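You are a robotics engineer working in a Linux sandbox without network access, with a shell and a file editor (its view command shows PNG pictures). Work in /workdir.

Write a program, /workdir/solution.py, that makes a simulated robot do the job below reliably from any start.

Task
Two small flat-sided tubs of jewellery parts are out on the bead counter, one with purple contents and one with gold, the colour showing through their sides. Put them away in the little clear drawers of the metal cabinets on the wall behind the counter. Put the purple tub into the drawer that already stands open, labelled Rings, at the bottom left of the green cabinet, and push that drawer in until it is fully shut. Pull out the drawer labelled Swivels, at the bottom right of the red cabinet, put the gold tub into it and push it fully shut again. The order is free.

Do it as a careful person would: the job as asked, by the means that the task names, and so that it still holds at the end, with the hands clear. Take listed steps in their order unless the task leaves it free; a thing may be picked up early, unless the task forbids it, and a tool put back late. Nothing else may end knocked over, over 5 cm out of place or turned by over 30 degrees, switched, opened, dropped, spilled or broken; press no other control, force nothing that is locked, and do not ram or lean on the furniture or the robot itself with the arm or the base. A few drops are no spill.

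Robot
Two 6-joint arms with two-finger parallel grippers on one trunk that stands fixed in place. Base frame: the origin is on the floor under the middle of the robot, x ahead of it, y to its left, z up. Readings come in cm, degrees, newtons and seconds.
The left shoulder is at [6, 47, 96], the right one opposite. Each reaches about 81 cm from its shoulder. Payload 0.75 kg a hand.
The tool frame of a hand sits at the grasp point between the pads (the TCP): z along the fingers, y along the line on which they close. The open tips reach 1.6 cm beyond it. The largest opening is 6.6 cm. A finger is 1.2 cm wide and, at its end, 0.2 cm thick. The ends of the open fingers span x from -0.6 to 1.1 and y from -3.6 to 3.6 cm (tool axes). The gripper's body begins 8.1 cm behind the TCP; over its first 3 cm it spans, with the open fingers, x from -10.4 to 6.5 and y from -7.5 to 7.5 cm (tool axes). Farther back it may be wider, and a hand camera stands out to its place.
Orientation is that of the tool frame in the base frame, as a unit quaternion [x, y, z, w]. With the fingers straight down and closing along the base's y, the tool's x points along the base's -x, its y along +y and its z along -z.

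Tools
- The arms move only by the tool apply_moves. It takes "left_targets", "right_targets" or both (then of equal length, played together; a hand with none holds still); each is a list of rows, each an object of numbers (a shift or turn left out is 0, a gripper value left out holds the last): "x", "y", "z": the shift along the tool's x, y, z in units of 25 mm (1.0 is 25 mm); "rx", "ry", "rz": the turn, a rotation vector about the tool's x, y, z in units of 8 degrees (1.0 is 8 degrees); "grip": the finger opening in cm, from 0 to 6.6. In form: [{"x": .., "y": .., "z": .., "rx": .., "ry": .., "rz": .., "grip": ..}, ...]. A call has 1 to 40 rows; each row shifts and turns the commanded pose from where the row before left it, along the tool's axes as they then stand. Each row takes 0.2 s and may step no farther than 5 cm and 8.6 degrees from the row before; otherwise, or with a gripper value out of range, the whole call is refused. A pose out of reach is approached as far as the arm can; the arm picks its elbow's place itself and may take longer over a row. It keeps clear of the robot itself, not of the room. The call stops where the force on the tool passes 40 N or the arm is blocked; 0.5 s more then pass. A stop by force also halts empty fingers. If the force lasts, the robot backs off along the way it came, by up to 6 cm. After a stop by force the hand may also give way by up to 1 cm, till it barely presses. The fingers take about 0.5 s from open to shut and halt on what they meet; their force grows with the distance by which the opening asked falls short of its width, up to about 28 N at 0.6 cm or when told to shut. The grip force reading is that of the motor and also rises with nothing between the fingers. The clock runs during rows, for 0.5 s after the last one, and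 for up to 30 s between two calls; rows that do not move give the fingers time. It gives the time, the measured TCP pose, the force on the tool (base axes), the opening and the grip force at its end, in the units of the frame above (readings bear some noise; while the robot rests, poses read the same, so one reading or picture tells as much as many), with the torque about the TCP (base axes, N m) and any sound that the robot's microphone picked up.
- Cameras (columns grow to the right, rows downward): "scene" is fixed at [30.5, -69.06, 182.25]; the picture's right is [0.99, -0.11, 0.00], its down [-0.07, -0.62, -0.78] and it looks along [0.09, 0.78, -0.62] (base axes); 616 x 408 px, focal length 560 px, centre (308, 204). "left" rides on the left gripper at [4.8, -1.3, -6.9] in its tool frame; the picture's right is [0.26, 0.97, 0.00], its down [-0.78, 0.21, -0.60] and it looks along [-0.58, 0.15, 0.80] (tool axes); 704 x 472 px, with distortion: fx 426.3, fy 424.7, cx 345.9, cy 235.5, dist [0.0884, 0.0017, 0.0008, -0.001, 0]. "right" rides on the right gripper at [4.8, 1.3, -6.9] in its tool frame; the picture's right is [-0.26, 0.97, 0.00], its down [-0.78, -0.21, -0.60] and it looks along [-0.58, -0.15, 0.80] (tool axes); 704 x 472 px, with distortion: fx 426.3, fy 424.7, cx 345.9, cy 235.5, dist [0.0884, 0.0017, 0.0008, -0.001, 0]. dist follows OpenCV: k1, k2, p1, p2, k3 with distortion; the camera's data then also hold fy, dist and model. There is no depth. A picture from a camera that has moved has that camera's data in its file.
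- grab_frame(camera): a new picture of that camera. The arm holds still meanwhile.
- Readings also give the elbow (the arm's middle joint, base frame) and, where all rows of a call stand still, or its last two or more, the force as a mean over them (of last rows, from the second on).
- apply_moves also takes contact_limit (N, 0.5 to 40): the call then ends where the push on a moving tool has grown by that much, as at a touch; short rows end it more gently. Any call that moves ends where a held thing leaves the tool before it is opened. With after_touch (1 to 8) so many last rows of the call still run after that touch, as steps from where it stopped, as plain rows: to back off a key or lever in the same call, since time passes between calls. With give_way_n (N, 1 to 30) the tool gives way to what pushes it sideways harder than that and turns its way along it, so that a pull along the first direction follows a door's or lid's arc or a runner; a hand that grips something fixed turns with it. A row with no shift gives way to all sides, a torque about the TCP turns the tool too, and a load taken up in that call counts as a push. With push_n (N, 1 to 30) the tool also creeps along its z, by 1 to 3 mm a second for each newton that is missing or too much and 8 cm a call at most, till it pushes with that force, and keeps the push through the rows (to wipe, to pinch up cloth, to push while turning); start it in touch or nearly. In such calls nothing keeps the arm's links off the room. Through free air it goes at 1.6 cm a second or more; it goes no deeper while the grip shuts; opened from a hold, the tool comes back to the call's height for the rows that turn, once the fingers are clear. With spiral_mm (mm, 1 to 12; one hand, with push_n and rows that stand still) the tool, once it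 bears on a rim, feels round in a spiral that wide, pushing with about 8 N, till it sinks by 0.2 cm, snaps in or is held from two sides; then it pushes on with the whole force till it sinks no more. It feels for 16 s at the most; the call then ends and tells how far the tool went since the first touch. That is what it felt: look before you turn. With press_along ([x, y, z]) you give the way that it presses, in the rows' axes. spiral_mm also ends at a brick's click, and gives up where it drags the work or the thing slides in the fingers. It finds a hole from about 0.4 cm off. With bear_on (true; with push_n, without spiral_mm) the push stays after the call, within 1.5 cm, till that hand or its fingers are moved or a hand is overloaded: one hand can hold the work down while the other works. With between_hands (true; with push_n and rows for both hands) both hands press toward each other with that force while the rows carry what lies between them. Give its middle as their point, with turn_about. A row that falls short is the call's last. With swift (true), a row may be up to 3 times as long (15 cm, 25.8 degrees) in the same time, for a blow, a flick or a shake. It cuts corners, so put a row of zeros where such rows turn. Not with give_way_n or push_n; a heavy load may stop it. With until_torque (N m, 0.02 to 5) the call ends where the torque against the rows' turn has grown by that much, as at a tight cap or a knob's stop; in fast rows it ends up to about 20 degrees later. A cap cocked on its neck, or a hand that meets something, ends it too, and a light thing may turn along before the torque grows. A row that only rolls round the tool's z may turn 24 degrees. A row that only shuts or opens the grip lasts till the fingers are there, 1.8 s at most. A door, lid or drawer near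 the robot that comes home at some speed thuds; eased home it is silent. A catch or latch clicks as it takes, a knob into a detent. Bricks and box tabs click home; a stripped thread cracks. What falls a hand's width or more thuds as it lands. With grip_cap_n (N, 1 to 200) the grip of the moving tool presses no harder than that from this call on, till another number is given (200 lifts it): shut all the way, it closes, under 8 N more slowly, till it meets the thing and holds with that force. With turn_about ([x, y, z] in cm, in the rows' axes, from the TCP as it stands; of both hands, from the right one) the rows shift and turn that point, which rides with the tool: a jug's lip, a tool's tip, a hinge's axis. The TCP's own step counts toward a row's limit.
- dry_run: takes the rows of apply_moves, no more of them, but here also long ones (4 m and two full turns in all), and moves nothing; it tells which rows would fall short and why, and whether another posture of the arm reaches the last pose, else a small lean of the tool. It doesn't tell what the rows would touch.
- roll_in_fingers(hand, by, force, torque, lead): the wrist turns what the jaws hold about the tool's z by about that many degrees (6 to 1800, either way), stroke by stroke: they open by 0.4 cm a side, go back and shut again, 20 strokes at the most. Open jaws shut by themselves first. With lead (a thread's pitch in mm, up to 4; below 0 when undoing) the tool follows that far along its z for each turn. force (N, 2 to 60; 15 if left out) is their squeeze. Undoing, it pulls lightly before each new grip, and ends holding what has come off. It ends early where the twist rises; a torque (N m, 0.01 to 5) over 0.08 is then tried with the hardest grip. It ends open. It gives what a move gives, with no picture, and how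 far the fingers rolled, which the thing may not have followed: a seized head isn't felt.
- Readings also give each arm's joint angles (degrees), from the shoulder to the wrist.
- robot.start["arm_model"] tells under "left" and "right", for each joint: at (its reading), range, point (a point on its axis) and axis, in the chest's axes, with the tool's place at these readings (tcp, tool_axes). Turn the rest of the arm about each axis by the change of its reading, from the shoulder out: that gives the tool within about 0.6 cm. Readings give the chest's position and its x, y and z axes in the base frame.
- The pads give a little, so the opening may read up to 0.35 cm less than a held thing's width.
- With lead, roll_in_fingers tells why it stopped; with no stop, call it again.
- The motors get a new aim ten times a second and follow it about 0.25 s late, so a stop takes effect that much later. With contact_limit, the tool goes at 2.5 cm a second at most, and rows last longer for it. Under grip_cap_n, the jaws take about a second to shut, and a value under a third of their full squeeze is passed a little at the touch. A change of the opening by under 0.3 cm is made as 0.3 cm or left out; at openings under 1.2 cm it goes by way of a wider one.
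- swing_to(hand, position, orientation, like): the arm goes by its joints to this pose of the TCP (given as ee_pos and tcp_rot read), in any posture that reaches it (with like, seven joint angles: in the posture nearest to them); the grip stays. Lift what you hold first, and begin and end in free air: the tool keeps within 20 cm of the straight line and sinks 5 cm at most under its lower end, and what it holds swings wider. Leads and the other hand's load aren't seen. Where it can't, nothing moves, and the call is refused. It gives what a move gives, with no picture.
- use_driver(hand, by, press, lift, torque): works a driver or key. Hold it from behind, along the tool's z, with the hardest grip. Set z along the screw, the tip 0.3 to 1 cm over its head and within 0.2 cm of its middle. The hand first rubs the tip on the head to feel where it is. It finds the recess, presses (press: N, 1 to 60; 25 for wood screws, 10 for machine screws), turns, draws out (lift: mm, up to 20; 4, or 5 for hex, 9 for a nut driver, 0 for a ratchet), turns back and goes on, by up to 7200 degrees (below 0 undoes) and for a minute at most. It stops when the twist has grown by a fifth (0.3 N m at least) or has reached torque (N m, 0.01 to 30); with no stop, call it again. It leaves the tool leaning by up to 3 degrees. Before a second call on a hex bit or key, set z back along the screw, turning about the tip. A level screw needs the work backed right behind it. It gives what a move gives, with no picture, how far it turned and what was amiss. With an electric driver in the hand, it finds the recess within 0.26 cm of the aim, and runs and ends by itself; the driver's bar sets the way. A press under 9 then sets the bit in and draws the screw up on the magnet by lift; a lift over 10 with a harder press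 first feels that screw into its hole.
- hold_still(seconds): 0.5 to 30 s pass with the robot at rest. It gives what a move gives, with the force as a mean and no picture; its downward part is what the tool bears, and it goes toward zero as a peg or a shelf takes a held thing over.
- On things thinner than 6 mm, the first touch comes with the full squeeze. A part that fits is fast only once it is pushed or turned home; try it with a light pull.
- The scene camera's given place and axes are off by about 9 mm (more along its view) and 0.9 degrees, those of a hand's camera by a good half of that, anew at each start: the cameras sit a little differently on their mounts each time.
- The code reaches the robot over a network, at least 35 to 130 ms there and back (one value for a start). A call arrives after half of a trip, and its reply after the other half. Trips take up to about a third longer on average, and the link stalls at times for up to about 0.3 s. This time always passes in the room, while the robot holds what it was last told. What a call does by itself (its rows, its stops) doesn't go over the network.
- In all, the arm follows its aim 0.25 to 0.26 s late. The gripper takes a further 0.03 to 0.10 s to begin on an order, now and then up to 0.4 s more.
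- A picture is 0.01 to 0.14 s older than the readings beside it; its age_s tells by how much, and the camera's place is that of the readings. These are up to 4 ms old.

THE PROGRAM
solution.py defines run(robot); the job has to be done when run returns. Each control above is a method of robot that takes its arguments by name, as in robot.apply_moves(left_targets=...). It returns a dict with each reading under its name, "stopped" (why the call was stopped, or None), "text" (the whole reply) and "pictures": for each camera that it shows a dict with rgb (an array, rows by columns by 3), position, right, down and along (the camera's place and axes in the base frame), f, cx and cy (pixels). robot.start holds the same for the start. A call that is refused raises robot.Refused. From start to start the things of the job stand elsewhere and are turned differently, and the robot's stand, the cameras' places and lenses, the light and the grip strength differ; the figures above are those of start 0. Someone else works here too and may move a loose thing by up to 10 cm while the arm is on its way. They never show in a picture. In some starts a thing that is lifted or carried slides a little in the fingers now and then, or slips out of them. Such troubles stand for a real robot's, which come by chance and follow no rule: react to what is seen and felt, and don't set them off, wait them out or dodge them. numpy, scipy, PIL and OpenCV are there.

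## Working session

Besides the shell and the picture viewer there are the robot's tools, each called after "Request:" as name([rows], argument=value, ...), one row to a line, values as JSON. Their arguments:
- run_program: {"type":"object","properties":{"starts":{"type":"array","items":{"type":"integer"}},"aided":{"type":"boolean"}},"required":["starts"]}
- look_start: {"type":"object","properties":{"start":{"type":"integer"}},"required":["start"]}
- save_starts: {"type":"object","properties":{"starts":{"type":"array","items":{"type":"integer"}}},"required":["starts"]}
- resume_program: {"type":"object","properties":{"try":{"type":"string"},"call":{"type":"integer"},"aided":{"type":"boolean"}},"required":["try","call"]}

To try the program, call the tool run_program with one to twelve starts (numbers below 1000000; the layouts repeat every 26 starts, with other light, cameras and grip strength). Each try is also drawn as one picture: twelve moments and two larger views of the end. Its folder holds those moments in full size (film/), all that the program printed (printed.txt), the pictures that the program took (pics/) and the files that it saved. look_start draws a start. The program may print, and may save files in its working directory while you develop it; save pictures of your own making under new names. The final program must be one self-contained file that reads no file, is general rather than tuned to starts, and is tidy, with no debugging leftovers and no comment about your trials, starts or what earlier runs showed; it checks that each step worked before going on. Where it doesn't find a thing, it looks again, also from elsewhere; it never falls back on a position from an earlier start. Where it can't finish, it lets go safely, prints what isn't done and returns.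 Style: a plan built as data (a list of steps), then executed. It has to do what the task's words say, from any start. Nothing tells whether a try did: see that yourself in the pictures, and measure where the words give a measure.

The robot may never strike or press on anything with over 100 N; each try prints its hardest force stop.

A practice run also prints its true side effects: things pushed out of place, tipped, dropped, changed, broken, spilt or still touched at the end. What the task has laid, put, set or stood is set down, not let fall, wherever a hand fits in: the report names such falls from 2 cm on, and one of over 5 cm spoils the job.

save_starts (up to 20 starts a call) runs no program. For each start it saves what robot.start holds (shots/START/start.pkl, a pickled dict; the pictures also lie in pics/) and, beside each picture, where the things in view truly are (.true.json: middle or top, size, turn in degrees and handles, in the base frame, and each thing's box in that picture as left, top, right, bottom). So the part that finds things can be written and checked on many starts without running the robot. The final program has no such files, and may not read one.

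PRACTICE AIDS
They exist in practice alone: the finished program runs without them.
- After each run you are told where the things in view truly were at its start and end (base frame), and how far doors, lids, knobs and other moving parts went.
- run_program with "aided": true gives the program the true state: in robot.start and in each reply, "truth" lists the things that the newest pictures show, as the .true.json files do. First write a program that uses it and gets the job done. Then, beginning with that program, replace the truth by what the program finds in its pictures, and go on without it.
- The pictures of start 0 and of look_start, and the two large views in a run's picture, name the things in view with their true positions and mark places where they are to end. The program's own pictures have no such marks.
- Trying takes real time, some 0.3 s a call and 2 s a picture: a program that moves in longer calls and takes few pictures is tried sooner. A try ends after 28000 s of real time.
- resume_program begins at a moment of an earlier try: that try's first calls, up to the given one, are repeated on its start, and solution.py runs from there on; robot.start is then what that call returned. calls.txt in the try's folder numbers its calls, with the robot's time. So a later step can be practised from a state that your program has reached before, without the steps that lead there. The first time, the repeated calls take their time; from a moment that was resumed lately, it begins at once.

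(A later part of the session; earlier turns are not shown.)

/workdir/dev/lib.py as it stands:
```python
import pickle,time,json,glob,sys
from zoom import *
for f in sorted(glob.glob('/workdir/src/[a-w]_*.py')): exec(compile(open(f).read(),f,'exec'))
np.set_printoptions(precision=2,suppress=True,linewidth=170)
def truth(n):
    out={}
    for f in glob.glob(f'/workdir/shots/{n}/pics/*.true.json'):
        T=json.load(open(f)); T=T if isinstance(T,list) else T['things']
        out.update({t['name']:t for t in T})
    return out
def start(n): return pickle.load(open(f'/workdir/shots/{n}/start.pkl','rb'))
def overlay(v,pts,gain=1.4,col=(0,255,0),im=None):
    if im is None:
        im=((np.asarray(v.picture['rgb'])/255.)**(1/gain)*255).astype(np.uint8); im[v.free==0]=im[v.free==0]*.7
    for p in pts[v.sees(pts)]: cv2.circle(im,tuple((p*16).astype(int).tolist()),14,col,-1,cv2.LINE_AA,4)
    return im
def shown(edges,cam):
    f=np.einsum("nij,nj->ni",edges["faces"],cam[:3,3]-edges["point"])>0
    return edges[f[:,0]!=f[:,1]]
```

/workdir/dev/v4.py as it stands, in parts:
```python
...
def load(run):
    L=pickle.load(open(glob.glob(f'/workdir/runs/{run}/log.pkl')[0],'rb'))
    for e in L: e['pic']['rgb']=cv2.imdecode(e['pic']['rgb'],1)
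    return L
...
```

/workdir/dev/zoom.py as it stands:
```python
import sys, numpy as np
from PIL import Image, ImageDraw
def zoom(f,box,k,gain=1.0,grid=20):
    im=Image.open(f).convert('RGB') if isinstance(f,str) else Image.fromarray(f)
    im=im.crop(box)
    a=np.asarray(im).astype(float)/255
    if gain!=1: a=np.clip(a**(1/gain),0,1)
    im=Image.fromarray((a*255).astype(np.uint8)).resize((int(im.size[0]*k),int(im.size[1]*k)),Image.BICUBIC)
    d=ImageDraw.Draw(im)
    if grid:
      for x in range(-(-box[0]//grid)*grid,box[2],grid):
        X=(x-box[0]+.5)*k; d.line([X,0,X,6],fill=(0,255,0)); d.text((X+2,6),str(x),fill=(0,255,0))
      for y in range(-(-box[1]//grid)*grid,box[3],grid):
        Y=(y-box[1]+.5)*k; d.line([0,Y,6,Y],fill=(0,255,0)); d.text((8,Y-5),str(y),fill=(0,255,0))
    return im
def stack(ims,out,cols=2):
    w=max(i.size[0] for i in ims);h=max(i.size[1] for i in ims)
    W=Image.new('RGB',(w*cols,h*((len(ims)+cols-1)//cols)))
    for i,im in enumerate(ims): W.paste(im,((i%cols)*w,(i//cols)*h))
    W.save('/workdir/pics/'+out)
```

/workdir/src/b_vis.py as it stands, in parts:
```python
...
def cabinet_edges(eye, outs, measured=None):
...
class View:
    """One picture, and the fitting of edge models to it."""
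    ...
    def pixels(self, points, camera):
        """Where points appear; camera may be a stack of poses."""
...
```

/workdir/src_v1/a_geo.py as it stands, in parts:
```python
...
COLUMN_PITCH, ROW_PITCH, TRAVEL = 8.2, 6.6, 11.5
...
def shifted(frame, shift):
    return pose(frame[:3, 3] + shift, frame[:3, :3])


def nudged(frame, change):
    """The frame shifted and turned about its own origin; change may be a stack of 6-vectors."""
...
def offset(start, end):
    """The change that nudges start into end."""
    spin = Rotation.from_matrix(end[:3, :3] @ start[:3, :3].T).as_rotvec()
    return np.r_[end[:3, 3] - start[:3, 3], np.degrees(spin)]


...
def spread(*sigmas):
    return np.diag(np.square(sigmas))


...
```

Request:
run_program(starts=[21,0,3,7,10,11,12,13], aided=true)

```text
start 21: the program ran to its end; ended at 281 s after 163 calls; force stops 1, the hardest at 40 N; side effects: none; picture: runs/012_start21/film.png
truly, at the start (base frame, cm): rings tub middle [40.5, -2.1, 87.4], turned 122.0 degrees; rings compartment top [59.6, 2.2, 98.8], turned -90.0 degrees; rings drawer middle [61.4, 2.2, 100.4], slid to 11.5 (shut 0.0, open 11.5); swivels drawer middle [72.9, 16.2, 100.4], slid to 0.0 (shut 0.0, open 11.5); swivels tub middle [34.8, 9.6, 87.4], turned -44.0 degrees; swivels compartment top [71.1, 16.2, 98.8], turned -90.0 degrees; kettle lid middle [41.1, -28.5, 107.5], turned to -0.0 degrees (shut 0.0, open 82.0); kettle middle [41.0, -31.3, 97.4], turned -90.0 degrees; kettle switch middle [31.3, -33.7, 89.8], turned to 0.0 degrees (shut 0.0, open 14.0); portion cup middle [46.9, 34.0, 89.3], turned 0.0 degrees; sequin spoon middle [46.9, 44.0, 86.7], turned 0.0 degrees; sequin bowl middle [48.9, 58.0, 88.8], turned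 0.0 degrees; kettle base middle [41.0, -28.2, 87.1], turned -90.0 degrees; spare jar cap middle [38.0, 76.0, 94.1], turned -90.0 degrees; portion cup middle [46.9, 25.0, 89.3], turned 0.0 degrees; spare jar middle [38.0, 76.0, 90.2], turned -90.0 degrees
truly, at the end (base frame, cm): rings tub middle [71.1, 2.0, 100.3], turned 93.0 degrees; rings compartment top [71.1, 2.2, 98.8], turned -90.0 degrees; rings drawer middle [72.9, 2.2, 100.4], slid to -0.0 (shut 0.0, open 11.5); swivels drawer middle [72.9, 16.2, 100.4], slid to -0.0 (shut 0.0, open 11.5); swivels tub middle [70.7, 16.1, 100.3], turned 93.0 degrees; swivels compartment top [71.1, 16.2, 98.8], turned -90.0 degrees; kettle lid middle [41.1, -28.5, 107.5], turned to -0.0 degrees (shut 0.0, open 82.0); kettle middle [41.0, -31.3, 97.4], turned -90.0 degrees; kettle switch middle [31.3, -33.7, 89.8], turned to 0.0 degrees (shut 0.0, open 14.0); portion cup middle [46.9, 34.0, 89.3], turned 0.0 degrees; tubes tub middle [70.1, 40.8, 120.1], turned -91.0 degrees; sequin spoon middle [46.9, 44.0, 86.7], turned 0.0 degrees; chains tub middle [70.1, 40.8, 113.5], turned -92.0 degrees; seals tub middle [70.1, -38.8, 113.5], turned -87.0 degrees; nibs tub middle [70.1, 32.6, 126.7], turned -88.0 degrees; tubes drawer middle [72.9, 40.8, 120.2], slid to -0.0 (shut 0.0, open 11.5)
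truly, parts that move: rings drawer slides from 0 (shut) to 115 (open) mm: 115 at the start, -0 to 115 on the way, -0 at the end; swivels drawer slides from 0 (shut) to 115 (open) mm: 0 at the start, 0 to 113.7 on the way, -0 at the end; kettle lid turns from 0 (shut) to 82 (open) degrees: -0 at the start, -0 to -0 on the way, -0 at the end; kettle switch turns from 0 (shut) to 14 (open) degrees: 0 at the start, 0 to 0 on the way, 0 at the end; snow drawer slides from 0 (shut) to 115 (open) mm: -0 at the start, -0 to -0 on the way, -0 at the end; wax drawer slides from 0 (shut) to 115 (open) mm: 0 at the start, 0 to 0 on the way, 0 at the end; crowns drawer slides from 0 (shut) to 115 (open) mm: 0 at the start, 0 to 0 on the way, 0 at the end; suns drawer slides from 0 (shut) to 115 (open) mm: 0 at the start, 0 to 0 on the way, 0 at the end
Trying to put the gold tub into the Swivels drawer: the tub lies badly in the fingers.
Both tubs are put away and both drawers are shut.

start 0: the program ran to its end; ended at 163 s after 108 calls; force stops 0; side effects: rings tub was dropped, not set down; picture: runs/012_start0/film.png
truly, at the start (base frame, cm): rings tub middle [39.1, 5.9, 87.4], turned 98.0 degrees; rings compartment top [59.6, 12.2, 98.8], turned -90.0 degrees; rings drawer middle [61.4, 12.2, 100.4], slid to 11.5 (shut 0.0, open 11.5); swivels drawer middle [72.9, 26.2, 100.4], slid to 0.0 (shut 0.0, open 11.5); swivels tub middle [31.3, 21.9, 87.4], turned -159.0 degrees; kettle lid middle [41.1, -18.5, 107.5], turned to -0.0 degrees (shut 0.0, open 82.0); kettle middle [41.0, -21.3, 97.4], turned -90.0 degrees; portion cup middle [36.0, 37.8, 89.3], turned 0.0 degrees; portion cup middle [36.0, 46.8, 89.3], turned 0.0 degrees; numbers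 tub middle [70.1, 26.2, 126.7], turned -87.0 degrees; kettle base middle [41.0, -18.2, 87.1], turned -90.0 degrees; axles tub middle [70.1, 26.2, 133.3], turned -91.0 degrees; seals tub middle [70.1, -28.8, 113.5], turned -87.0 degrees; drops drawer middle [72.9, 34.4, 120.2], slid to 0.0 (shut 0.0, open 11.5); bugles drawer middle [72.9, 26.2, 120.2], slid to -0.0 (shut 0.0, open 11.5); letters drawer middle [72.9, 34.4, 126.8], slid to 0.0 (shut 0.0, open 11.5)
truly, at the end (base frame, cm): rings tub middle [64.4, 26.5, 88.3], turned -116.0 degrees; rings compartment top [59.6, 12.2, 98.8], turned -90.0 degrees; rings drawer middle [61.4, 12.2, 100.4], slid to 11.5 (shut 0.0, open 11.5); swivels drawer middle [72.9, 26.2, 100.4], slid to 0.0 (shut 0.0, open 11.5); swivels tub middle [31.3, 21.9, 87.4], turned -159.0 degrees; numbers tub middle [70.1, 26.2, 126.7], turned -87.0 degrees; suckers tub middle [70.1, 12.2, 126.7], turned -95.0 degrees; axles tub middle [70.1, 26.2, 133.3], turned -91.0 degrees; grommets tub middle [70.1, 12.2, 133.3], turned -95.0 degrees; numbers drawer middle [72.9, 26.2, 126.8], slid to -0.0 (shut 0.0, open 11.5); bugles drawer middle [72.9, 26.2, 120.2], slid to -0.0 (shut 0.0, open 11.5); kettle lid middle [41.1, -18.5, 107.5], turned to -0.0 degrees (shut 0.0, open 82.0); suckers drawer middle [72.9, 12.2, 126.8], slid to 0.0 (shut 0.0, open 11.5); crowns drawer middle [72.9, 12.2, 120.2], slid to 0.0 (shut 0.0, open 11.5); axles drawer middle [72.9, 26.2, 133.4], slid to 0.0 (shut 0.0, open 11.5); fish tub middle [70.1, 4.0, 120.1], turned -89.0 degrees
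truly, parts that move: rings drawer slides from 0 (shut) to 115 (open) mm: 115 at the start, 115 to 115 on the way, 115 at the end; swivels drawer slides from 0 (shut) to 115 (open) mm: 0 at the start, 0 to 0 on the way, 0 at the end; kettle lid turns from 0 (shut) to 82 (open) degrees: -0 at the start, -0 to -0 on the way, -0 at the end; drops drawer slides from 0 (shut) to 115 (open) mm: 0 at the start, 0 to 0 on the way, 0 at the end; bugles drawer slides from 0 (shut) to 115 (open) mm: -0 at the start, -0 to -0 on the way, -0 at the end; letters drawer slides from 0 (shut) to 115 (open) mm: 0 at the start, 0 to 0 on the way, 0 at the end; tabs drawer slides from 0 (shut) to 115 (open) mm: -0 at the start, -0 to -0 on the way, -0 at the end; snow drawer slides from 0 (shut) to 115 (open) mm: -0 at the start, -0 to -0 on the way, -0 at the end
Trying to put the purple tub into the Rings drawer: the left camera does not make out the cabinets.
Trying to put the purple tub into the Rings drawer: the left camera does not make out the cabinets.
Trying to put the purple tub into the Rings drawer: the left camera does not make out the cabinets.
Trying to put the purple tub into the Rings drawer: the left camera does not make out the cabinets.
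Trying to put the purple tub into the Rings drawer: the left camera does not make out the cabinets.
Trying to put the purple tub into the Rings drawer: the left camera does not make out the cabinets.
Not done: put the purple tub into the Rings drawer; shut the Rings drawer; pull out the Swivels drawer; put the gold tub into the Swivels drawer; shut the Swivels drawer; take the hands clear.

start 3: the program ran to its end; ended at 178 s after 98 calls; force stops 0; side effects: none; picture: runs/012_start3/film.png
truly, at the start (base frame, cm): rings tub middle [40.9, -19.8, 87.4], turned 5.0 degrees; rings compartment top [59.6, -22.8, 98.8], turned -90.0 degrees; rings drawer middle [61.4, -22.8, 100.4], slid to 11.5 (shut 0.0, open 11.5); swivels drawer middle [72.9, -8.8, 100.4], slid to 0.0 (shut 0.0, open 11.5); swivels tub middle [32.5, -9.0, 87.4], turned -113.0 degrees; spare jar cap middle [38.0, 51.0, 94.1], turned -90.0 degrees; spare jar middle [38.0, 51.0, 90.2], turned -90.0 degrees; glass gravel jar cap middle [38.0, 63.0, 94.1], turned -90.0 degrees; sequin bowl middle [38.0, 38.8, 88.8], turned 0.0 degrees; glass gravel jar middle [38.0, 63.0, 90.2], turned -90.0 degrees; measuring jug middle [51.5, 65.0, 93.2], turned 0.0 degrees; bead jar cap middle [38.0, 75.0, 94.1], turned -90.0 degrees; kettle lid middle [41.1, -53.5, 107.5], turned to -0.0 degrees (shut 0.0, open 82.0); sequin spoon middle [36.0, 24.8, 86.7], turned 0.0 degrees; bead jar middle [38.0, 75.0, 90.2], turned -90.0 degrees; tiles tub middle [70.1, 46.2, 113.5], turned -91.0 degrees
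truly, at the end (base frame, cm): rings tub middle [70.7, -22.8, 100.3], turned -95.0 degrees; rings drawer middle [72.9, -22.8, 100.4], slid to -0.0 (shut 0.0, open 11.5); swivels drawer middle [72.9, -8.8, 100.4], slid to -0.0 (shut 0.0, open 11.5); swivels tub middle [70.0, -8.5, 100.3], turned -89.0 degrees; kettle lid middle [41.1, -53.5, 107.5], turned to -0.0 degrees (shut 0.0, open 82.0); spare jar cap middle [38.0, 51.0, 94.1], turned -90.0 degrees; spare jar middle [38.0, 51.0, 90.2], turned -90.0 degrees; glass gravel jar cap middle [38.0, 63.0, 94.1], turned -90.0 degrees; kettle middle [41.0, -56.3, 97.4], turned -90.0 degrees; sequin bowl middle [38.0, 38.8, 88.8], turned 0.0 degrees; glass gravel jar middle [38.0, 63.0, 90.2], turned -90.0 degrees; kettle base middle [41.0, -53.2, 87.1], turned -90.0 degrees; measuring jug middle [51.5, 65.0, 93.2], turned 0.0 degrees; bead jar cap middle [38.0, 75.0, 94.1], turned -90.0 degrees; sequin spoon middle [36.0, 24.8, 86.7], turned 0.0 degrees; arrows tub middle [70.1, -47.4, 113.5], turned -87.0 degrees
truly, parts that move: rings drawer slides from 0 (shut) to 115 (open) mm: 115 at the start, -0 to 115 on the way, -0 at the end; swivels drawer slides from 0 (shut) to 115 (open) mm: 0 at the start, 0 to 114.8 on the way, -0 at the end; kettle lid turns from 0 (shut) to 82 (open) degrees: -0 at the start, -0 to -0 on the way, -0 at the end; snow drawer slides from 0 (shut) to 115 (open) mm: -0 at the start, -0 to -0 on the way, -0 at the end; wax drawer slides from 0 (shut) to 115 (open) mm: 0 at the start, 0 to 0 on the way, 0 at the end; crowns drawer slides from 0 (shut) to 115 (open) mm: 0 at the start, 0 to 0 on the way, 0 at the end; suns drawer slides from 0 (shut) to 115 (open) mm: 0 at the start, 0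 to 0 on the way, 0 at the end; labels drawer slides from 0 (shut) to 115 (open) mm: 0 at the start, 0 to 0 on the way, 0 at the end
Both tubs are put away and both drawers are shut.

start 7: the program ran to its end; ended at 171 s after 100 calls; force stops 1, the hardest at 40 N; side effects: none; picture: runs/012_start7/film.png
truly, at the start (base frame, cm): rings tub middle [29.3, -17.9, 87.4], turned 151.0 degrees; rings compartment top [59.6, -22.8, 98.8], turned -90.0 degrees; rings drawer middle [61.4, -22.8, 100.4], slid to 11.5 (shut 0.0, open 11.5); swivels drawer middle [72.9, -8.8, 100.4], slid to 0.0 (shut 0.0, open 11.5); swivels tub middle [27.8, -2.7, 87.4], turned -169.0 degrees; kettle lid middle [41.1, -53.5, 107.5], turned to -0.0 degrees (shut 0.0, open 82.0); spare jar cap middle [38.0, 51.0, 94.1], turned -90.0 degrees; kettle middle [41.0, -56.3, 97.4], turned -90.0 degrees; glass gravel jar cap middle [38.0, 63.0, 94.1], turned -90.0 degrees; spare jar middle [38.0, 51.0, 90.2], turned -90.0 degrees; kettle switch middle [31.3, -58.7, 89.8], turned to 0.0 degrees (shut 0.0, open 14.0); sequin bowl middle [38.0, 38.4, 88.8], turned 0.0 degrees; kettle base middle [41.0, -53.2, 87.1], turned -90.0 degrees; glass gravel jar middle [38.0, 63.0, 90.2], turned -90.0 degrees; measuring jug middle [51.5, 65.0, 93.2], turned 0.0 degrees; bead jar cap middle [38.0, 75.0, 94.1], turned -90.0 degrees
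truly, at the end (base frame, cm): rings drawer middle [72.9, -22.8, 100.4], slid to -0.0 (shut 0.0, open 11.5); swivels drawer middle [72.9, -8.8, 100.4], slid to -0.0 (shut 0.0, open 11.5); spare jar cap middle [38.0, 51.0, 94.1], turned -90.0 degrees; glass gravel jar cap middle [38.0, 63.0, 94.1], turned -90.0 degrees; spare jar middle [38.0, 51.0, 90.2], turned -90.0 degrees; kettle middle [41.0, -56.3, 97.4], turned -90.0 degrees; sequin bowl middle [38.0, 38.4, 88.8], turned 0.0 degrees; glass gravel jar middle [38.0, 63.0, 90.2], turned -90.0 degrees; measuring jug middle [51.5, 65.0, 93.2], turned 0.0 degrees; bead jar cap middle [38.0, 75.0, 94.1], turned -90.0 degrees; kettle base middle [41.0, -53.2, 87.1], turned -90.0 degrees; sequin spoon middle [36.0, 24.4, 86.7], turned 0.0 degrees; bead jar middle [38.0, 75.0, 90.2], turned -90.0 degrees; ferrules tub middle [70.1, -39.2, 133.3], turned -89.0 degrees; fish tub middle [70.1, -31.0, 120.1], turned -89.0 degrees; boats drawer middle [72.9, -39.2, 120.2], slid to 0.0 (shut 0.0, open 11.5)
truly, parts that move: rings drawer slides from 0 (shut) to 115 (open) mm: 115 at the start, -0 to 115 on the way, -0 at the end; swivels drawer slides from 0 (shut) to 115 (open) mm: 0 at the start, 0 to 115 on the way, -0 at the end; kettle lid turns from 0 (shut) to 82 (open) degrees: -0 at the start, -0 to -0 on the way, -0 at the end; kettle switch turns from 0 (shut) to 14 (open) degrees: 0 at the start, 0 to 0 on the way, 0 at the end; snow drawer slides from 0 (shut) to 115 (open) mm: -0 at the start, -0 to -0 on the way, -0 at the end; wax drawer slides from 0 (shut) to 115 (open) mm: 0 at the start, 0 to 0 on the way, 0 at the end; crowns drawer slides from 0 (shut) to 115 (open) mm: 0 at the start, 0 to 0 on the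 way, 0 at the end; suns drawer slides from 0 (shut) to 115 (open) mm: 0 at the start, 0 to 0 on the way, 0 at the end
Both tubs are put away and both drawers are shut.

start 10: the program ran to its end; ended at 176 s after 101 calls; force stops 1, the hardest at 40 N; side effects: none; picture: runs/012_start10/film.png
truly, at the start (base frame, cm): rings tub middle [29.7, -1.1, 87.4], turned -70.0 degrees; rings compartment top [59.6, 2.2, 98.8], turned -90.0 degrees; rings drawer middle [61.4, 2.2, 100.4], slid to 11.5 (shut 0.0, open 11.5); swivels drawer middle [72.9, 16.2, 100.4], slid to 0.0 (shut 0.0, open 11.5); swivels tub middle [26.9, 16.8, 87.4], turned -74.0 degrees; swivels compartment top [71.1, 16.2, 98.8], turned -90.0 degrees; kettle lid middle [41.1, -28.5, 107.5], turned to -0.0 degrees (shut 0.0, open 82.0); kettle middle [41.0, -31.3, 97.4], turned -90.0 degrees; kettle switch middle [31.3, -33.7, 89.8], turned to 0.0 degrees (shut 0.0, open 14.0); sequin bowl middle [38.0, 54.7, 88.8], turned 0.0 degrees; sequin spoon middle [36.0, 40.7, 86.7], turned 0.0 degrees; portion cup middle [36.0, 30.7, 89.3], turned 0.0 degrees; kettle base middle [41.0, -28.2, 87.1], turned -90.0 degrees; spare jar cap middle [38.0, 76.0, 94.1], turned -90.0 degrees; portion cup middle [36.0, 21.7, 89.3], turned 0.0 degrees; spare jar middle [38.0, 76.0, 90.2], turned -90.0 degrees
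truly, at the end (base frame, cm): rings tub middle [70.6, 1.7, 100.3], turned 83.0 degrees; rings compartment top [71.1, 2.2, 98.8], turned -90.0 degrees; rings drawer middle [72.9, 2.2, 100.4], slid to -0.0 (shut 0.0, open 11.5); swivels drawer middle [72.9, 16.2, 100.4], slid to -0.0 (shut 0.0, open 11.5); swivels tub middle [70.4, 16.1, 100.3], turned -88.0 degrees; swivels compartment top [71.1, 16.2, 98.8], turned -90.0 degrees; kettle lid middle [41.1, -28.5, 107.5], turned to -0.0 degrees (shut 0.0, open 82.0); kettle middle [41.0, -31.3, 97.4], turned -90.0 degrees; kettle switch middle [31.3, -33.7, 89.8], turned to 0.0 degrees (shut 0.0, open 14.0); sequin bowl middle [38.0, 54.7, 88.8], turned 0.0 degrees; sequin spoon middle [36.0, 40.7, 86.7], turned 0.0 degrees; kettle base middle [41.0, -28.2, 87.1], turned -90.0 degrees; portion cup middle [36.0, 30.7, 89.3], turned 0.0 degrees; tubes tub middle [70.1, 40.8, 120.1], turned -91.0 degrees; chains tub middle [70.1, 40.8, 113.5], turned -92.0 degrees; nibs tub middle [70.1, 32.6, 126.7], turned -88.0 degrees
truly, parts that move: rings drawer slides from 0 (shut) to 115 (open) mm: 115 at the start, -0 to 115 on the way, -0 at the end; swivels drawer slides from 0 (shut) to 115 (open) mm: 0 at the start, 0 to 115 on the way, -0 at the end; kettle lid turns from 0 (shut) to 82 (open) degrees: -0 at the start, -0 to -0 on the way, -0 at the end; kettle switch turns from 0 (shut) to 14 (open) degrees: 0 at the start, 0 to 0 on the way, 0 at the end; snow drawer slides from 0 (shut) to 115 (open) mm: -0 at the start, -0 to -0 on the way, -0 at the end; wax drawer slides from 0 (shut) to 115 (open) mm: 0 at the start, 0 to 0 on the way, 0 at the end; suns drawer slides from 0 (shut) to 115 (open) mm: 0 at the start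, 0 to 0 on the way, 0 at the end; crowns drawer slides from 0 (shut) to 115 (open) mm: 0 at the start, 0 to 0 on the way, 0 at the end
Both tubs are put away and both drawers are shut.

start 11: the program ran to its end; ended at 416 s after 197 calls; force stops 0; side effects: none; picture: runs/012_start11/film.png
truly, at the start (base frame, cm): rings tub middle [30.4, -16.0, 87.4], turned 86.0 degrees; rings compartment top [59.6, -22.8, 98.8], turned -90.0 degrees; rings drawer middle [61.4, -22.8, 100.4], slid to 11.5 (shut 0.0, open 11.5); swivels drawer middle [72.9, -8.8, 100.4], slid to 0.0 (shut 0.0, open 11.5); swivels tub middle [27.8, -8.0, 87.4], turned 162.0 degrees; spare jar cap middle [38.0, 51.0, 94.1], turned -90.0 degrees; spare jar middle [38.0, 51.0, 90.2], turned -90.0 degrees; glass gravel jar cap middle [38.0, 63.0, 94.1], turned -90.0 degrees; kettle lid middle [41.1, -53.5, 107.5], turned to -0.0 degrees (shut 0.0, open 82.0); glass gravel jar middle [38.0, 63.0, 90.2], turned -90.0 degrees; measuring jug middle [51.5, 65.0, 93.2], turned 0.0 degrees; bead jar cap middle [38.0, 75.0, 94.1], turned -90.0 degrees; sequin bowl middle [50.3, 33.0, 88.8], turned 0.0 degrees; bead jar middle [38.0, 75.0, 90.2], turned -90.0 degrees; fish tub middle [70.1, -31.0, 120.1], turned -89.0 degrees; suckers tub middle [70.1, -22.8, 126.7], turned -95.0 degrees
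truly, at the end (base frame, cm): rings tub middle [36.2, -24.4, 88.3], turned 112.0 degrees; rings compartment top [59.6, -22.8, 98.8], turned -90.0 degrees; rings drawer middle [61.4, -22.8, 100.4], slid to 11.5 (shut 0.0, open 11.5); swivels drawer middle [72.9, -8.8, 100.4], slid to 0.0 (shut 0.0, open 11.5); swivels tub middle [27.8, -8.0, 87.4], turned 162.0 degrees; spare jar cap middle [38.0, 51.0, 94.1], turned -90.0 degrees; bugles tub middle [70.1, -8.8, 120.1], turned -92.0 degrees; drops tub middle [70.1, -0.6, 120.1], turned -92.0 degrees; tabs tub middle [70.1, -8.8, 113.5], turned -89.0 degrees; numbers tub middle [70.1, -8.8, 126.7], turned -87.0 degrees; spare jar middle [38.0, 51.0, 90.2], turned -90.0 degrees; glass gravel jar cap middle [38.0, 63.0, 94.1], turned -90.0 degrees; bugles drawer middle [72.9, -8.8, 120.2], slid to -0.0 (shut 0.0, open 11.5); cones tub middle [70.1, -8.8, 106.9], turned -89.0 degrees; drops drawer middle [72.9, -0.6, 120.2], slid to 0.0 (shut 0.0, open 11.5); tabs drawer middle [72.9, -8.8, 113.6], slid to -0.0 (shut 0.0, open 11.5)
truly, parts that move: rings drawer slides from 0 (shut) to 115 (open) mm: 115 at the start, 115 to 115 on the way, 115 at the end; swivels drawer slides from 0 (shut) to 115 (open) mm: 0 at the start, 0 to 0 on the way, 0 at the end; kettle lid turns from 0 (shut) to 82 (open) degrees: -0 at the start, -0 to -0 on the way, -0 at the end; snow drawer slides from 0 (shut) to 115 (open) mm: -0 at the start, -0 to -0 on the way, -0 at the end; wax drawer slides from 0 (shut) to 115 (open) mm: 0 at the start, 0 to 0 on the way, 0 at the end; crowns drawer slides from 0 (shut) to 115 (open) mm: 0 at the start, 0 to 0 on the way, 0 at the end; suns drawer slides from 0 (shut) to 115 (open) mm: 0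 at the start, 0 to 0 on the way, 0 at the end; labels drawer slides from 0 (shut) to 115 (open) mm: 0 at the start, 0 to 0 on the way, 0 at the end
Trying to put the purple tub into the Rings drawer: the tub slipped out of the fingers.
Trying to put the purple tub into the Rings drawer: the purple tub is nowhere to be seen upright on the counter.
Trying to put the purple tub into the Rings drawer: the purple tub is nowhere to be seen upright on the counter.
Trying to put the purple tub into the Rings drawer: the purple tub is nowhere to be seen upright on the counter.
Trying to put the purple tub into the Rings drawer: the purple tub is nowhere to be seen upright on the counter.
Trying to put the purple tub into the Rings drawer: the purple tub is nowhere to be seen upright on the counter.
Not done: put the purple tub into the Rings drawer; shut the Rings drawer; pull out the Swivels drawer; put the gold tub into the Swivels drawer; shut the Swivels drawer; take the hands clear.

start 12: the program ran to its end; ended at 188 s after 102 calls; force stops 0; side effects: none; picture: runs/012_start12/film.png
truly, at the start (base frame, cm): rings tub middle [28.7, -1.2, 87.4], turned -22.0 degrees; rings compartment top [59.6, -2.8, 98.8], turned -90.0 degrees; rings drawer middle [61.4, -2.8, 100.4], slid to 11.5 (shut 0.0, open 11.5); swivels drawer middle [72.9, 11.2, 100.4], slid to 0.0 (shut 0.0, open 11.5); swivels tub middle [35.3, 15.1, 87.4], turned -130.0 degrees; kettle lid middle [41.1, -33.5, 107.5], turned to -0.0 degrees (shut 0.0, open 82.0); kettle middle [41.0, -36.3, 97.4], turned -90.0 degrees; kettle switch middle [31.3, -38.7, 89.8], turned to 0.0 degrees (shut 0.0, open 14.0); sequin bowl middle [47.1, 53.0, 88.8], turned 0.0 degrees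; spare jar cap middle [38.0, 71.0, 94.1], turned -90.0 degrees; kettle base middle [41.0, -33.2, 87.1], turned -90.0 degrees; sequin spoon middle [45.1, 39.0, 86.7], turned 0.0 degrees; portion cup middle [45.1, 29.0, 89.3], turned 0.0 degrees; spare jar middle [38.0, 71.0, 90.2], turned -90.0 degrees; lockets tub middle [70.1, 44.0, 113.5], turned -88.0 degrees; seals tub middle [70.1, -43.8, 113.5], turned -87.0 degrees
truly, at the end (base frame, cm): rings tub middle [70.7, -2.8, 100.3], turned 100.0 degrees; rings drawer middle [72.9, -2.8, 100.4], slid to -0.0 (shut 0.0, open 11.5); swivels drawer middle [72.9, 11.2, 100.4], slid to -0.0 (shut 0.0, open 11.5); swivels tub middle [71.1, 11.3, 100.3], turned 87.0 degrees; kettle lid middle [41.1, -33.5, 107.5], turned to -0.0 degrees (shut 0.0, open 82.0); kettle middle [41.0, -36.3, 97.4], turned -90.0 degrees; kettle switch middle [31.3, -38.7, 89.8], turned to 0.0 degrees (shut 0.0, open 14.0); sequin bowl middle [47.1, 53.0, 88.8], turned 0.0 degrees; spare jar cap middle [38.0, 71.0, 94.1], turned -90.0 degrees; tacks tub middle [70.1, 44.0, 126.7], turned -92.0 degrees; moons tub middle [70.1, 52.2, 120.1], turned -93.0 degrees; washers tub middle [70.1, 52.2, 126.7], turned -91.0 degrees; kettle base middle [41.0, -33.2, 87.1], turned -90.0 degrees; fins tub middle [70.1, -43.8, 126.7], turned -92.0 degrees; sequin spoon middle [45.1, 39.0, 86.7], turned 0.0 degrees; lockets tub middle [70.1, 44.0, 113.5], turned -88.0 degrees
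truly, parts that move: rings drawer slides from 0 (shut) to 115 (open) mm: 115 at the start, -0 to 115 on the way, -0 at the end; swivels drawer slides from 0 (shut) to 115 (open) mm: 0 at the start, 0 to 115 on the way, -0 at the end; kettle lid turns from 0 (shut) to 82 (open) degrees: -0 at the start, -0 to -0 on the way, -0 at the end; kettle switch turns from 0 (shut) to 14 (open) degrees: 0 at the start, 0 to 0 on the way, 0 at the end; snow drawer slides from 0 (shut) to 115 (open) mm: -0 at the start, -0 to -0 on the way, -0 at the end; wax drawer slides from 0 (shut) to 115 (open) mm: 0 at the start, 0 to 0 on the way, 0 at the end; crowns drawer slides from 0 (shut) to 115 (open) mm: 0 at the start, 0 to 0 on the way, 0 at the end; suns drawer slides from 0 (shut) to 115 (open) mm: 0 at the start, 0 to 0 on the way, 0 at the end
Both tubs are put away and both drawers are shut.

start 13: the program ran to its end; ended at 182 s after 102 calls; force stops 0; side effects: none; picture: runs/012_start13/film.png
truly, at the start (base frame, cm): rings tub middle [32.8, -4.5, 87.4], turned 135.0 degrees; rings compartment top [59.6, -2.8, 98.8], turned -90.0 degrees; rings drawer middle [61.4, -2.8, 100.4], slid to 11.5 (shut 0.0, open 11.5); swivels drawer middle [72.9, 11.2, 100.4], slid to 0.0 (shut 0.0, open 11.5); swivels tub middle [40.9, 6.3, 87.4], turned 153.0 degrees; kettle lid middle [41.1, -33.5, 107.5], turned to -0.0 degrees (shut 0.0, open 82.0); kettle middle [41.0, -36.3, 97.4], turned -90.0 degrees; kettle switch middle [31.3, -38.7, 89.8], turned to 0.0 degrees (shut 0.0, open 14.0); sequin bowl middle [45.8, 53.0, 88.8], turned 0.0 degrees; spare jar cap middle [38.0, 71.0, 94.1], turned -90.0 degrees; kettle base middle [41.0, -33.2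, 87.1], turned -90.0 degrees; sequin spoon middle [43.8, 39.0, 86.7], turned 0.0 degrees; portion cup middle [43.8, 29.0, 89.3], turned 0.0 degrees; spare jar middle [38.0, 71.0, 90.2], turned -90.0 degrees; portion cup middle [43.8, 20.0, 89.3], turned 0.0 degrees; berries tub middle [70.1, -35.6, 120.1], turned -87.0 degrees
truly, at the end (base frame, cm): rings tub middle [71.1, -2.3, 100.3], turned -87.0 degrees; rings drawer middle [72.9, -2.8, 100.4], slid to -0.0 (shut 0.0, open 11.5); swivels drawer middle [72.9, 11.2, 100.4], slid to -0.0 (shut 0.0, open 11.5); swivels tub middle [70.9, 11.1, 100.3], turned 95.0 degrees; swivels compartment top [71.1, 11.2, 98.8], turned -90.0 degrees; kettle lid middle [41.1, -33.5, 107.5], turned to -0.0 degrees (shut 0.0, open 82.0); kettle middle [41.0, -36.3, 97.4], turned -90.0 degrees; kettle switch middle [31.3, -38.7, 89.8], turned to 0.0 degrees (shut 0.0, open 14.0); sequin bowl middle [45.8, 53.0, 88.8], turned 0.0 degrees; spare jar cap middle [38.0, 71.0, 94.1], turned -90.0 degrees; kettle base middle [41.0, -33.2, 87.1], turned -90.0 degrees; sequin spoon middle [43.8, 39.0, 86.7], turned 0.0 degrees; portion cup middle [43.8, 29.0, 89.3], turned 0.0 degrees; berries tub middle [70.1, -35.6, 120.1], turned -87.0 degrees; staples tub middle [70.1, 35.8, 126.7], turned -93.0 degrees; spare jar middle [38.0, 71.0, 90.2], turned -90.0 degrees
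truly, parts that move: rings drawer slides from 0 (shut) to 115 (open) mm: 115 at the start, -0 to 115 on the way, -0 at the end; swivels drawer slides from 0 (shut) to 115 (open) mm: 0 at the start, 0 to 115 on the way, -0 at the end; kettle lid turns from 0 (shut) to 82 (open) degrees: -0 at the start, -0 to -0 on the way, -0 at the end; kettle switch turns from 0 (shut) to 14 (open) degrees: 0 at the start, 0 to 0 on the way, 0 at the end; snow drawer slides from 0 (shut) to 115 (open) mm: -0 at the start, -0 to -0 on the way, -0 at the end; wax drawer slides from 0 (shut) to 115 (open) mm: 0 at the start, 0 to 0 on the way, 0 at the end; crowns drawer slides from 0 (shut) to 115 (open) mm: 0 at the start, 0 to 0 on the way, 0 at the end; suns drawer slides from 0 (shut) to 115 (open) mm: 0 at the start, 0 to 0 on the way, 0 at the end
Both tubs are put away and both drawers are shut.
```

```bash
cd /workdir; head -40 runs/012_start0/dev.txt | cut -c1-200; echo ......; head -32 runs/012_start11/dev.txt | cut -c1-200; echo .....; grep -n -B14 -A14 "lies badly" runs/012_start21/dev.txt | cut -c1-200
```

```text
 > survey
     TRUE rings tub [39.1 -6.3 87.4] yaw 98.0 tilt 0
     TRUE rings drawer 11.5
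     TRUE swivels drawer 0.0
     TRUE swivels tub [31.3  9.7 87.4] yaw -159.0 tilt 0
 > stow purple Rings
  > find purple
   #0 scene tubs [31.23  1.14 88.66] h111 s0 gold [ 38.95 -14.76  88.85] h8 s0 purple
  choose left style (38, -1.5) h8 cost 0.16 STAGE [35.   -8.   88.65] h-150 s0
  #1 t20 locate Rings 11.37 n348 0.48 corr [-0.5  -0.49 -0.22 -5.05  0.94  0.84]
     scan None
  #2 t23 locate Rings 11.56 n419 0.51 corr [ 0.02  0.03  0.02 -0.11 -0.05  0.03]
     scan None
  #3 t26 locate Rings 11.6 n512 0.54 corr [-0.02  0.06  0.08 -0.01 -0.29  0.1 ]
     scan None
  !  the left camera does not make out the cabinets
 > recover
 > stow purple Rings
  > find purple
   #4 scene tubs [31.11  1.25 88.85] h111 s0 gold [ 38.95 -14.62  88.75] h7 s0 purple
  choose left style (38, -1.5) h7 cost 0.04 STAGE [40.   -4.   88.65] h0 s0
  #5 left tubs [ 39.23 -14.42  88.64] h8 s0 None
  choose left style (30, -1.5) h8 cost 0.01 STAGE [40.   -4.   88.65] h30 s0
  > take left purple
   #6 lid n79 1.00 change [ 0.06 -0.04 -0.08 -0.11  0.45  0.05] at [ 39.3  -14.46  88.56] h8 s0
   grip 0 -> 4.59 28.0N moved [ 0.04  0.01 -0.11]
      TRUE rings tub [39.1 -6.3 99.6] yaw 98.0 tilt 1
   #7 held n46 1.00 change [ 0.11  0.02  0.11 -0.22 -0.29 -0.08] op 4.59
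  > set_down left
      TRUE rings tub [39.8  4.2 91.6] yaw 120.0 tilt 1
   #8 held n46 1.00 change [-0.    0.   -0.    0.09  0.27 -0.07] op 4.59
   touch miss [-0.18  0.   -0.47 -0.02  0.53  0.16] F [0.3, -2.3, 10.3] tip [38.47 -4.99 87.31] tub [40.18 -4.01 88.64] h30 s1 low 85.95
  > find purple
      TRUE rings tub [39.9  4.1 87.4] yaw 120.0 tilt 0
   #9 scene tubs [31.11  1.25 88.85] h111 s0 gold [39.69 -4.57 89.05] h34 s0 purple
  choose left style (5, 2.15) h34 cost 0.03 
  #10 left tubs [40.1  -4.15 88.71] h30 s0 None
  choose left style (5, 2.15) h30 cost 0.02 
  > take left purple
   settle miss [-0.04  0.11 -0.26  0.42 -0.01 -0.16]
......
 > survey
     TRUE rings tub [30.4  6.8 87.4] yaw 86.0 tilt 0
     TRUE rings drawer 11.5
     TRUE swivels drawer 0.0
     TRUE swivels tub [27.8 14.8 87.4] yaw 162.0 tilt 0
 > stow purple Rings
  > find purple
   #0 scene tubs [27.89 14.71 88.58] h73 s0 gold [30.46  6.63 88.76] h-4 s0 purple
  choose right style (5, 2.15) h176 cost 0.11 
  #1 t18 locate Rings 11.47 n360 0.67 corr [ 0.19 -0.49 -0.29 -1.55  0.71 -0.26]
  #2 right tubs [30.1   6.83 88.53] h-4 s0 None
  choose right style (5, 2.15) h-4 cost 0.18 
  #3 right tubs [27.9  14.75 88.77] h72 s0 gold [30.43  6.82 88.58] h-4 s0 None
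  choose right style (5, 2.15) h-4 cost 0.02 
  > take right purple
   #4 lid n86 1.00 change [-0.05  0.    0.   -0.35  0.64  0.04] at [30.38  6.83 88.59] h-4 s1
   grip 0 -> 4.6 32.6N moved [-0.02 -0.01 -0.04]
   STOP stopped in row 5 (right hand): the held thing left the tool; the commanded pose is now the measured one [0.5, 0.6, 0.0] [1.3, 0.1, 0.2]
   !  the tub slipped out of the fingers
  !  the tub slipped out of the fingers
 > recover
 > stow purple Rings
  > lies_in right Rings
      TRUE rings tub [36.2 -1.6 88.3] yaw 112.0 tilt 90
   #5 t55 locate Rings 11.48 n347 0.66 corr [ 0.02  0.01  0.03 -0.06 -0.11  0.11]
   #5 lid n18 0.21 change [ 2.07  0.    0.1   0.01 -0.35 -0.04] at [ 62.41   0.   101.55] h-0 s0
  > find purple
   #6 scene tubs [27.79 14.77 88.48] h72 s0 gold
   #7 right tubs [28.03 14.89 88.49] h72 s0 gold
   #8 scene tubs [27.79 14.77 88.48] h72 s0 gold
   #9 right tubs
   #10 scene tubs
.....
81-  choose left style (5, 2.15) h-132 cost 0.26 
82-  #25 left tubs [37.3  -1.1  88.47] h47 s0 None
83-  choose left style (5, 2.15) h-133 cost 0.13 
84-  > take left gold
85-   #26 lid n86 1.00 change [-0.07  0.01  0.05  0.24 -0.35  0.11] at [37.23 -1.1  88.51] h-133 s0
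86-   grip 0 -> 4.56 33.3N moved [-0.06  0.05 -0.1 ]
87-      TRUE swivels tub [36.2  1.  99.5] yaw -43.0 tilt 0
88-   #27 held n67 0.99 change [-0.07  0.09  0.06 -0.29 -1.32  0.77] op 4.56
89-     TRUE swivels tub [ 50.9  13.9 111.4] yaw 90.0 tilt 74
90-  #28 t191 locate Swivels 11.36 n417 0.75 corr [ 0.03  0.04  0.03 -0.02 -0.16  0.06]
91-  settle miss [-0.09  0.14  0.33  0.17 -0.46  0.32]
92-     TRUE swivels tub [ 59.2  13.8 107.9] yaw 90.0 tilt 54
93-  #29 held n65 0.94 change [-0.08  0.04  0.63  0.34 12.62 -0.46] op 4.56
94-  #29 t195 locate Swivels 11.34 n236 0.59 corr [-0.17 -0.01  0.04 -0.   -0.25 -0.24]
95:  !  the tub lies badly in the fingers
96- > recover
97-     TRUE swivels tub [ 59.2  13.9 109.7] yaw 90.0 tilt 54
98-  #30 scene tubs
99-  > set_down left
100-      TRUE swivels tub [39.9 12.1 92. ] yaw 90.0 tilt 1
101-   #31 held n52 0.72 change [ -0.19   0.03  -0.19  -0.03 -11.08  -0.26] op 4.56
102-   touch miss [-0.32 -0.07 -0.61  0.27  0.85  0.01] F [7.2, -3.3, 11.1] tip [42.45 12.12 88.01] tub [40.34 12.06 88.73] h-0 s1 low 86.02
103- > stow gold Swivels
104-  > lies_in left Swivels
105-      TRUE swivels tub [40.5 12.  87.4] yaw 90.0 tilt 0
106-   #32 t213 locate Swivels 11.37 n442 0.70 corr [ 0.13  0.02 -0.05  0.    0.24  0.16]
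107-   #32 lid n41 0.48 change [ 2.08  1.64  0.18  0.08 -0.32 -0.25] at [ 62.53  15.64 101.63] h-0 s0
108-  > find gold
109-   #33 scene tubs
```

View /workdir/runs/012_start0/film.png

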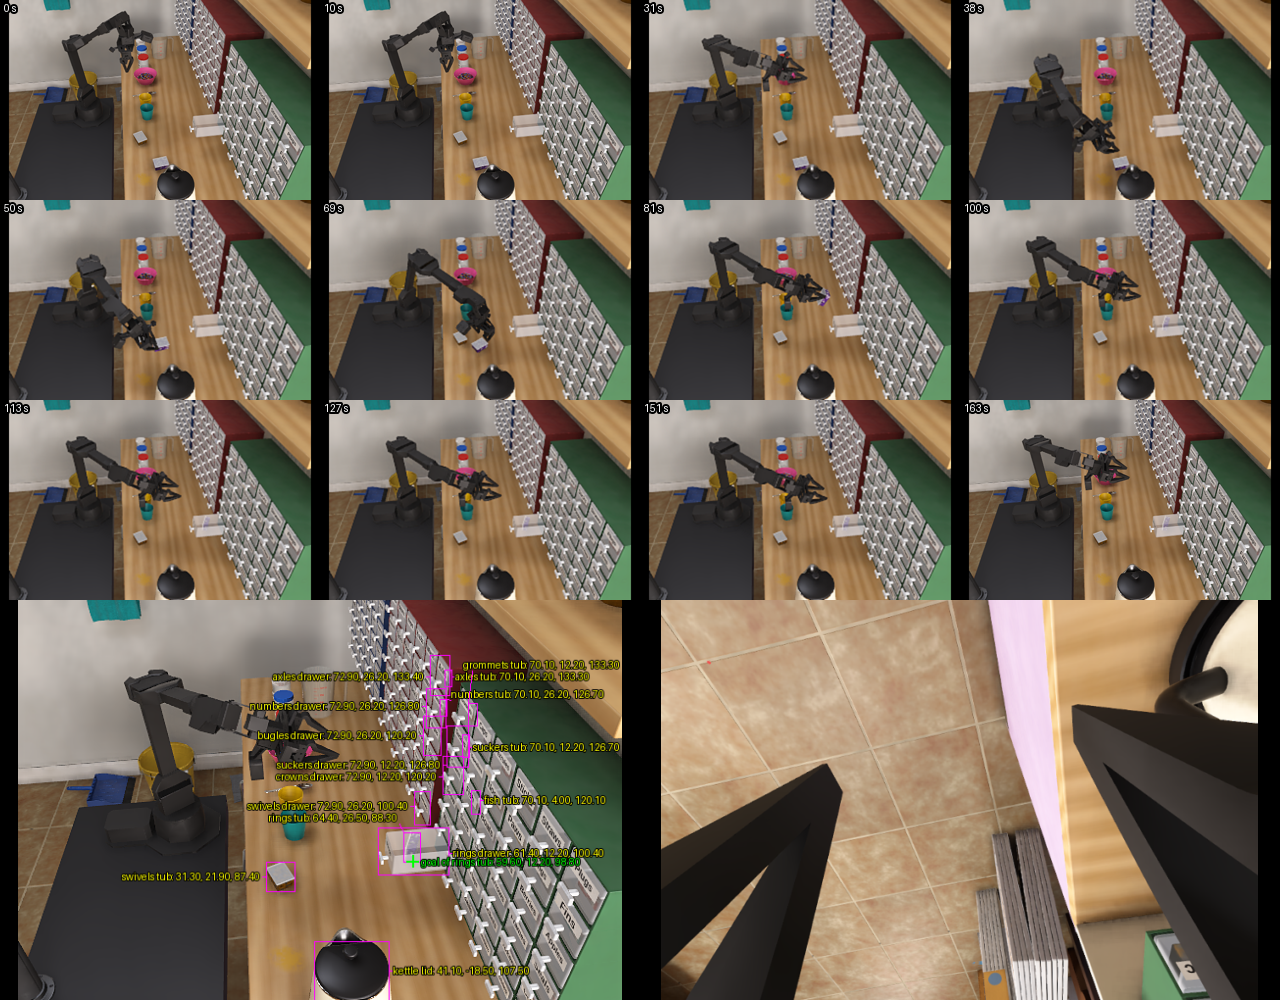

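View /workdir/runs/012_start11/film.png

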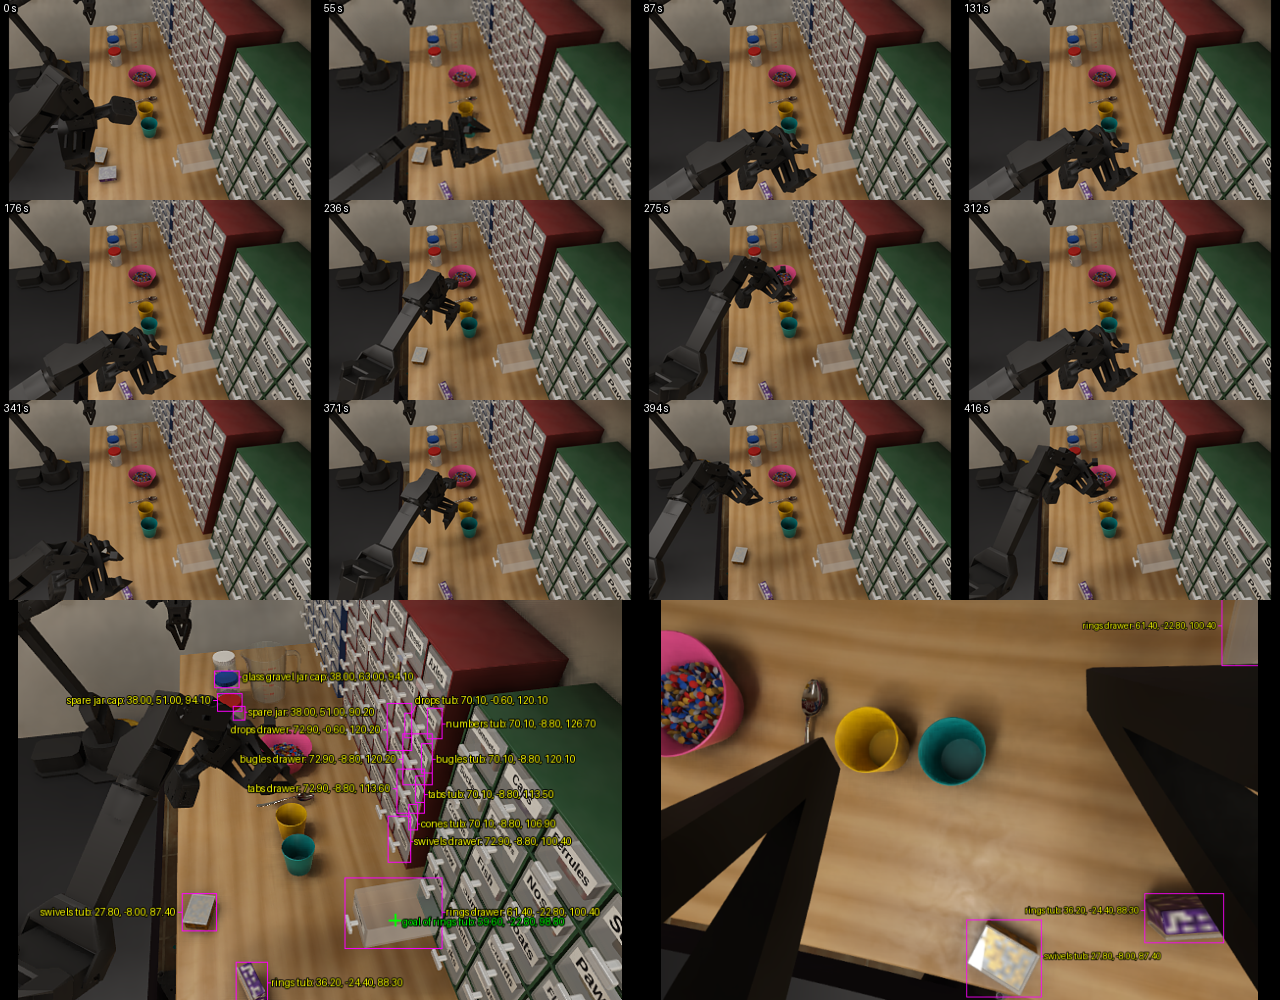

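```bash
cd /workdir; ls runs/012_start11 runs/012_start11/film; sed -n 10,32p runs/012_start11/calls.txt | cut -c1-200; ls runs/012_start11/pics | head -30
```

```text
runs/012_start11:
calls.txt
dev.txt
film
film.png
log.pkl
pics
printed.txt
solution.py

runs/012_start11/film:
00_0s.png
01_55s.png
02_87s.png
03_131s.png
04_176s.png
05_236s.png
06_275s.png
07_312s.png
08_341s.png
09_371s.png
10_394s.png
11_416s.png
10 36.9 s grab_frame
11 40.8 s apply_moves
12 40.8 s grab_frame
13 42.4 s apply_moves
14 43.2 s apply_moves
15 44.7 s apply_moves
16 46.3 s apply_moves
17 48.5 s apply_moves
18 49.7 s apply_moves
19 51.5 s apply_moves
20 52.2 s apply_moves
21 55.4 s apply_moves
22 55.5 s grab_frame
23 57.5 s grab_frame
24 61.9 s apply_moves
25 62.0 s grab_frame
26 64.0 s grab_frame
27 67.5 s apply_moves
28 67.5 s grab_frame
29 69.7 s grab_frame
30 74.2 s apply_moves
31 74.2 s grab_frame
32 76.5 s grab_frame
000_left.json
000_left.png
000_right.json
000_right.png
000_scene.json
000_scene.png
001_scene.json
001_scene.png
002_scene.json
002_scene.png
005_right.json
005_right.png
009_right.json
009_right.png
013_right.json
013_right.png
015_right.json
015_right.png
028_right.json
028_right.png
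029_scene.json
029_scene.png
031_right.json
031_right.png
032_scene.json
032_scene.png
034_right.json
034_right.png
035_scene.json
035_scene.png
```

```bash
cd /workdir/dev; cat > t10.py <<'EOF'
from lib import *
def picture(path):
    d=json.load(open(path+'.json')); d['rgb']=np.array(Image.open(path+'.png').convert('RGB')); return d
if __name__=='__main__':
    p=picture('/workdir/runs/012_start0/pics/001_scene'); print({k:v for k,v in p.items() if k!='rgb'})
    view=View(p); outs={"Rings": TRAVEL, "Swivels": 0.0}
    def fit_near(camera, sigma):
        fit = view.fit(cabinet_edges(camera[:3, 3], outs), lambda change: nudged(camera, change), spread(1.5, sigma, 0.7, 0.6, 0.6, 0.6))
        print(fit.count, round(fit.share,2), offset(view.camera,nudged(camera, fit.change)))
        return fit.count * fit.share, nudged(camera, fit.change)
    fits = [fit_near(shifted(view.camera, y * Y), 6) for y in range(-48, 49, 16)]
    rough = max(fits, key=lambda fit: fit[0])[1]; print()
    fits = [fit_near(shifted(rough, k * COLUMN_PITCH * Y), 1) for k in range(-2, 3)]
    ims=[]
    for s,c in sorted(fits,key=lambda f:-f[0])[:2]:
        ims.append(Image.fromarray(overlay(view,view.pixels(shown(cabinet_edges(c[:3,3],outs),c)['point'],c))))
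    stack(ims,'m.png',2)
EOF
OMP_NUM_THREADS=1 python t10.py
```

```text
{'position': [30.5, -69.06, 182.25], 'right': [0.9934, -0.1148, 0.0], 'down': [-0.0715, -0.6183, -0.7827], 'along': [0.0899, 0.7775, -0.6224], 'f': 560.5, 'cx': 308.0, 'cy': 204.0, 'age_s': 0.06}
2291 0.36 [ -0.53 -28.23  -0.47  -0.26   0.29  -0.57]
2722 0.43 [  0.67 -11.55   0.43  -0.43   0.7   -0.19]
2731 0.43 [  0.68 -11.39   0.49  -0.52   0.74  -0.24]
3069 0.49 [  0.39 -11.8    0.59  -0.31   0.74  -0.38]
2040 0.38 [ 0.8   5.21  0.52 -0.7   0.77 -0.19]
1678 0.34 [-0.52 12.69 -0.41 -0.26  0.3  -0.55]
1081 0.35 [ 0.57 43.49 -0.89 -0.26  0.86 -0.54]

2617 0.42 [  0.54 -28.15   0.9   -0.39   0.97  -0.43]
2845 0.44 [  0.52 -20.03   0.82  -0.33   0.96  -0.43]
2578 0.41 [  0.49 -11.21  -1.1   -0.08   0.75  -0.49]
2447 0.41 [ 0.61 -3.22  0.72 -0.59  0.8  -0.3 ]
2056 0.38 [ 0.75  5.16  0.71 -0.71  0.83 -0.24]
```

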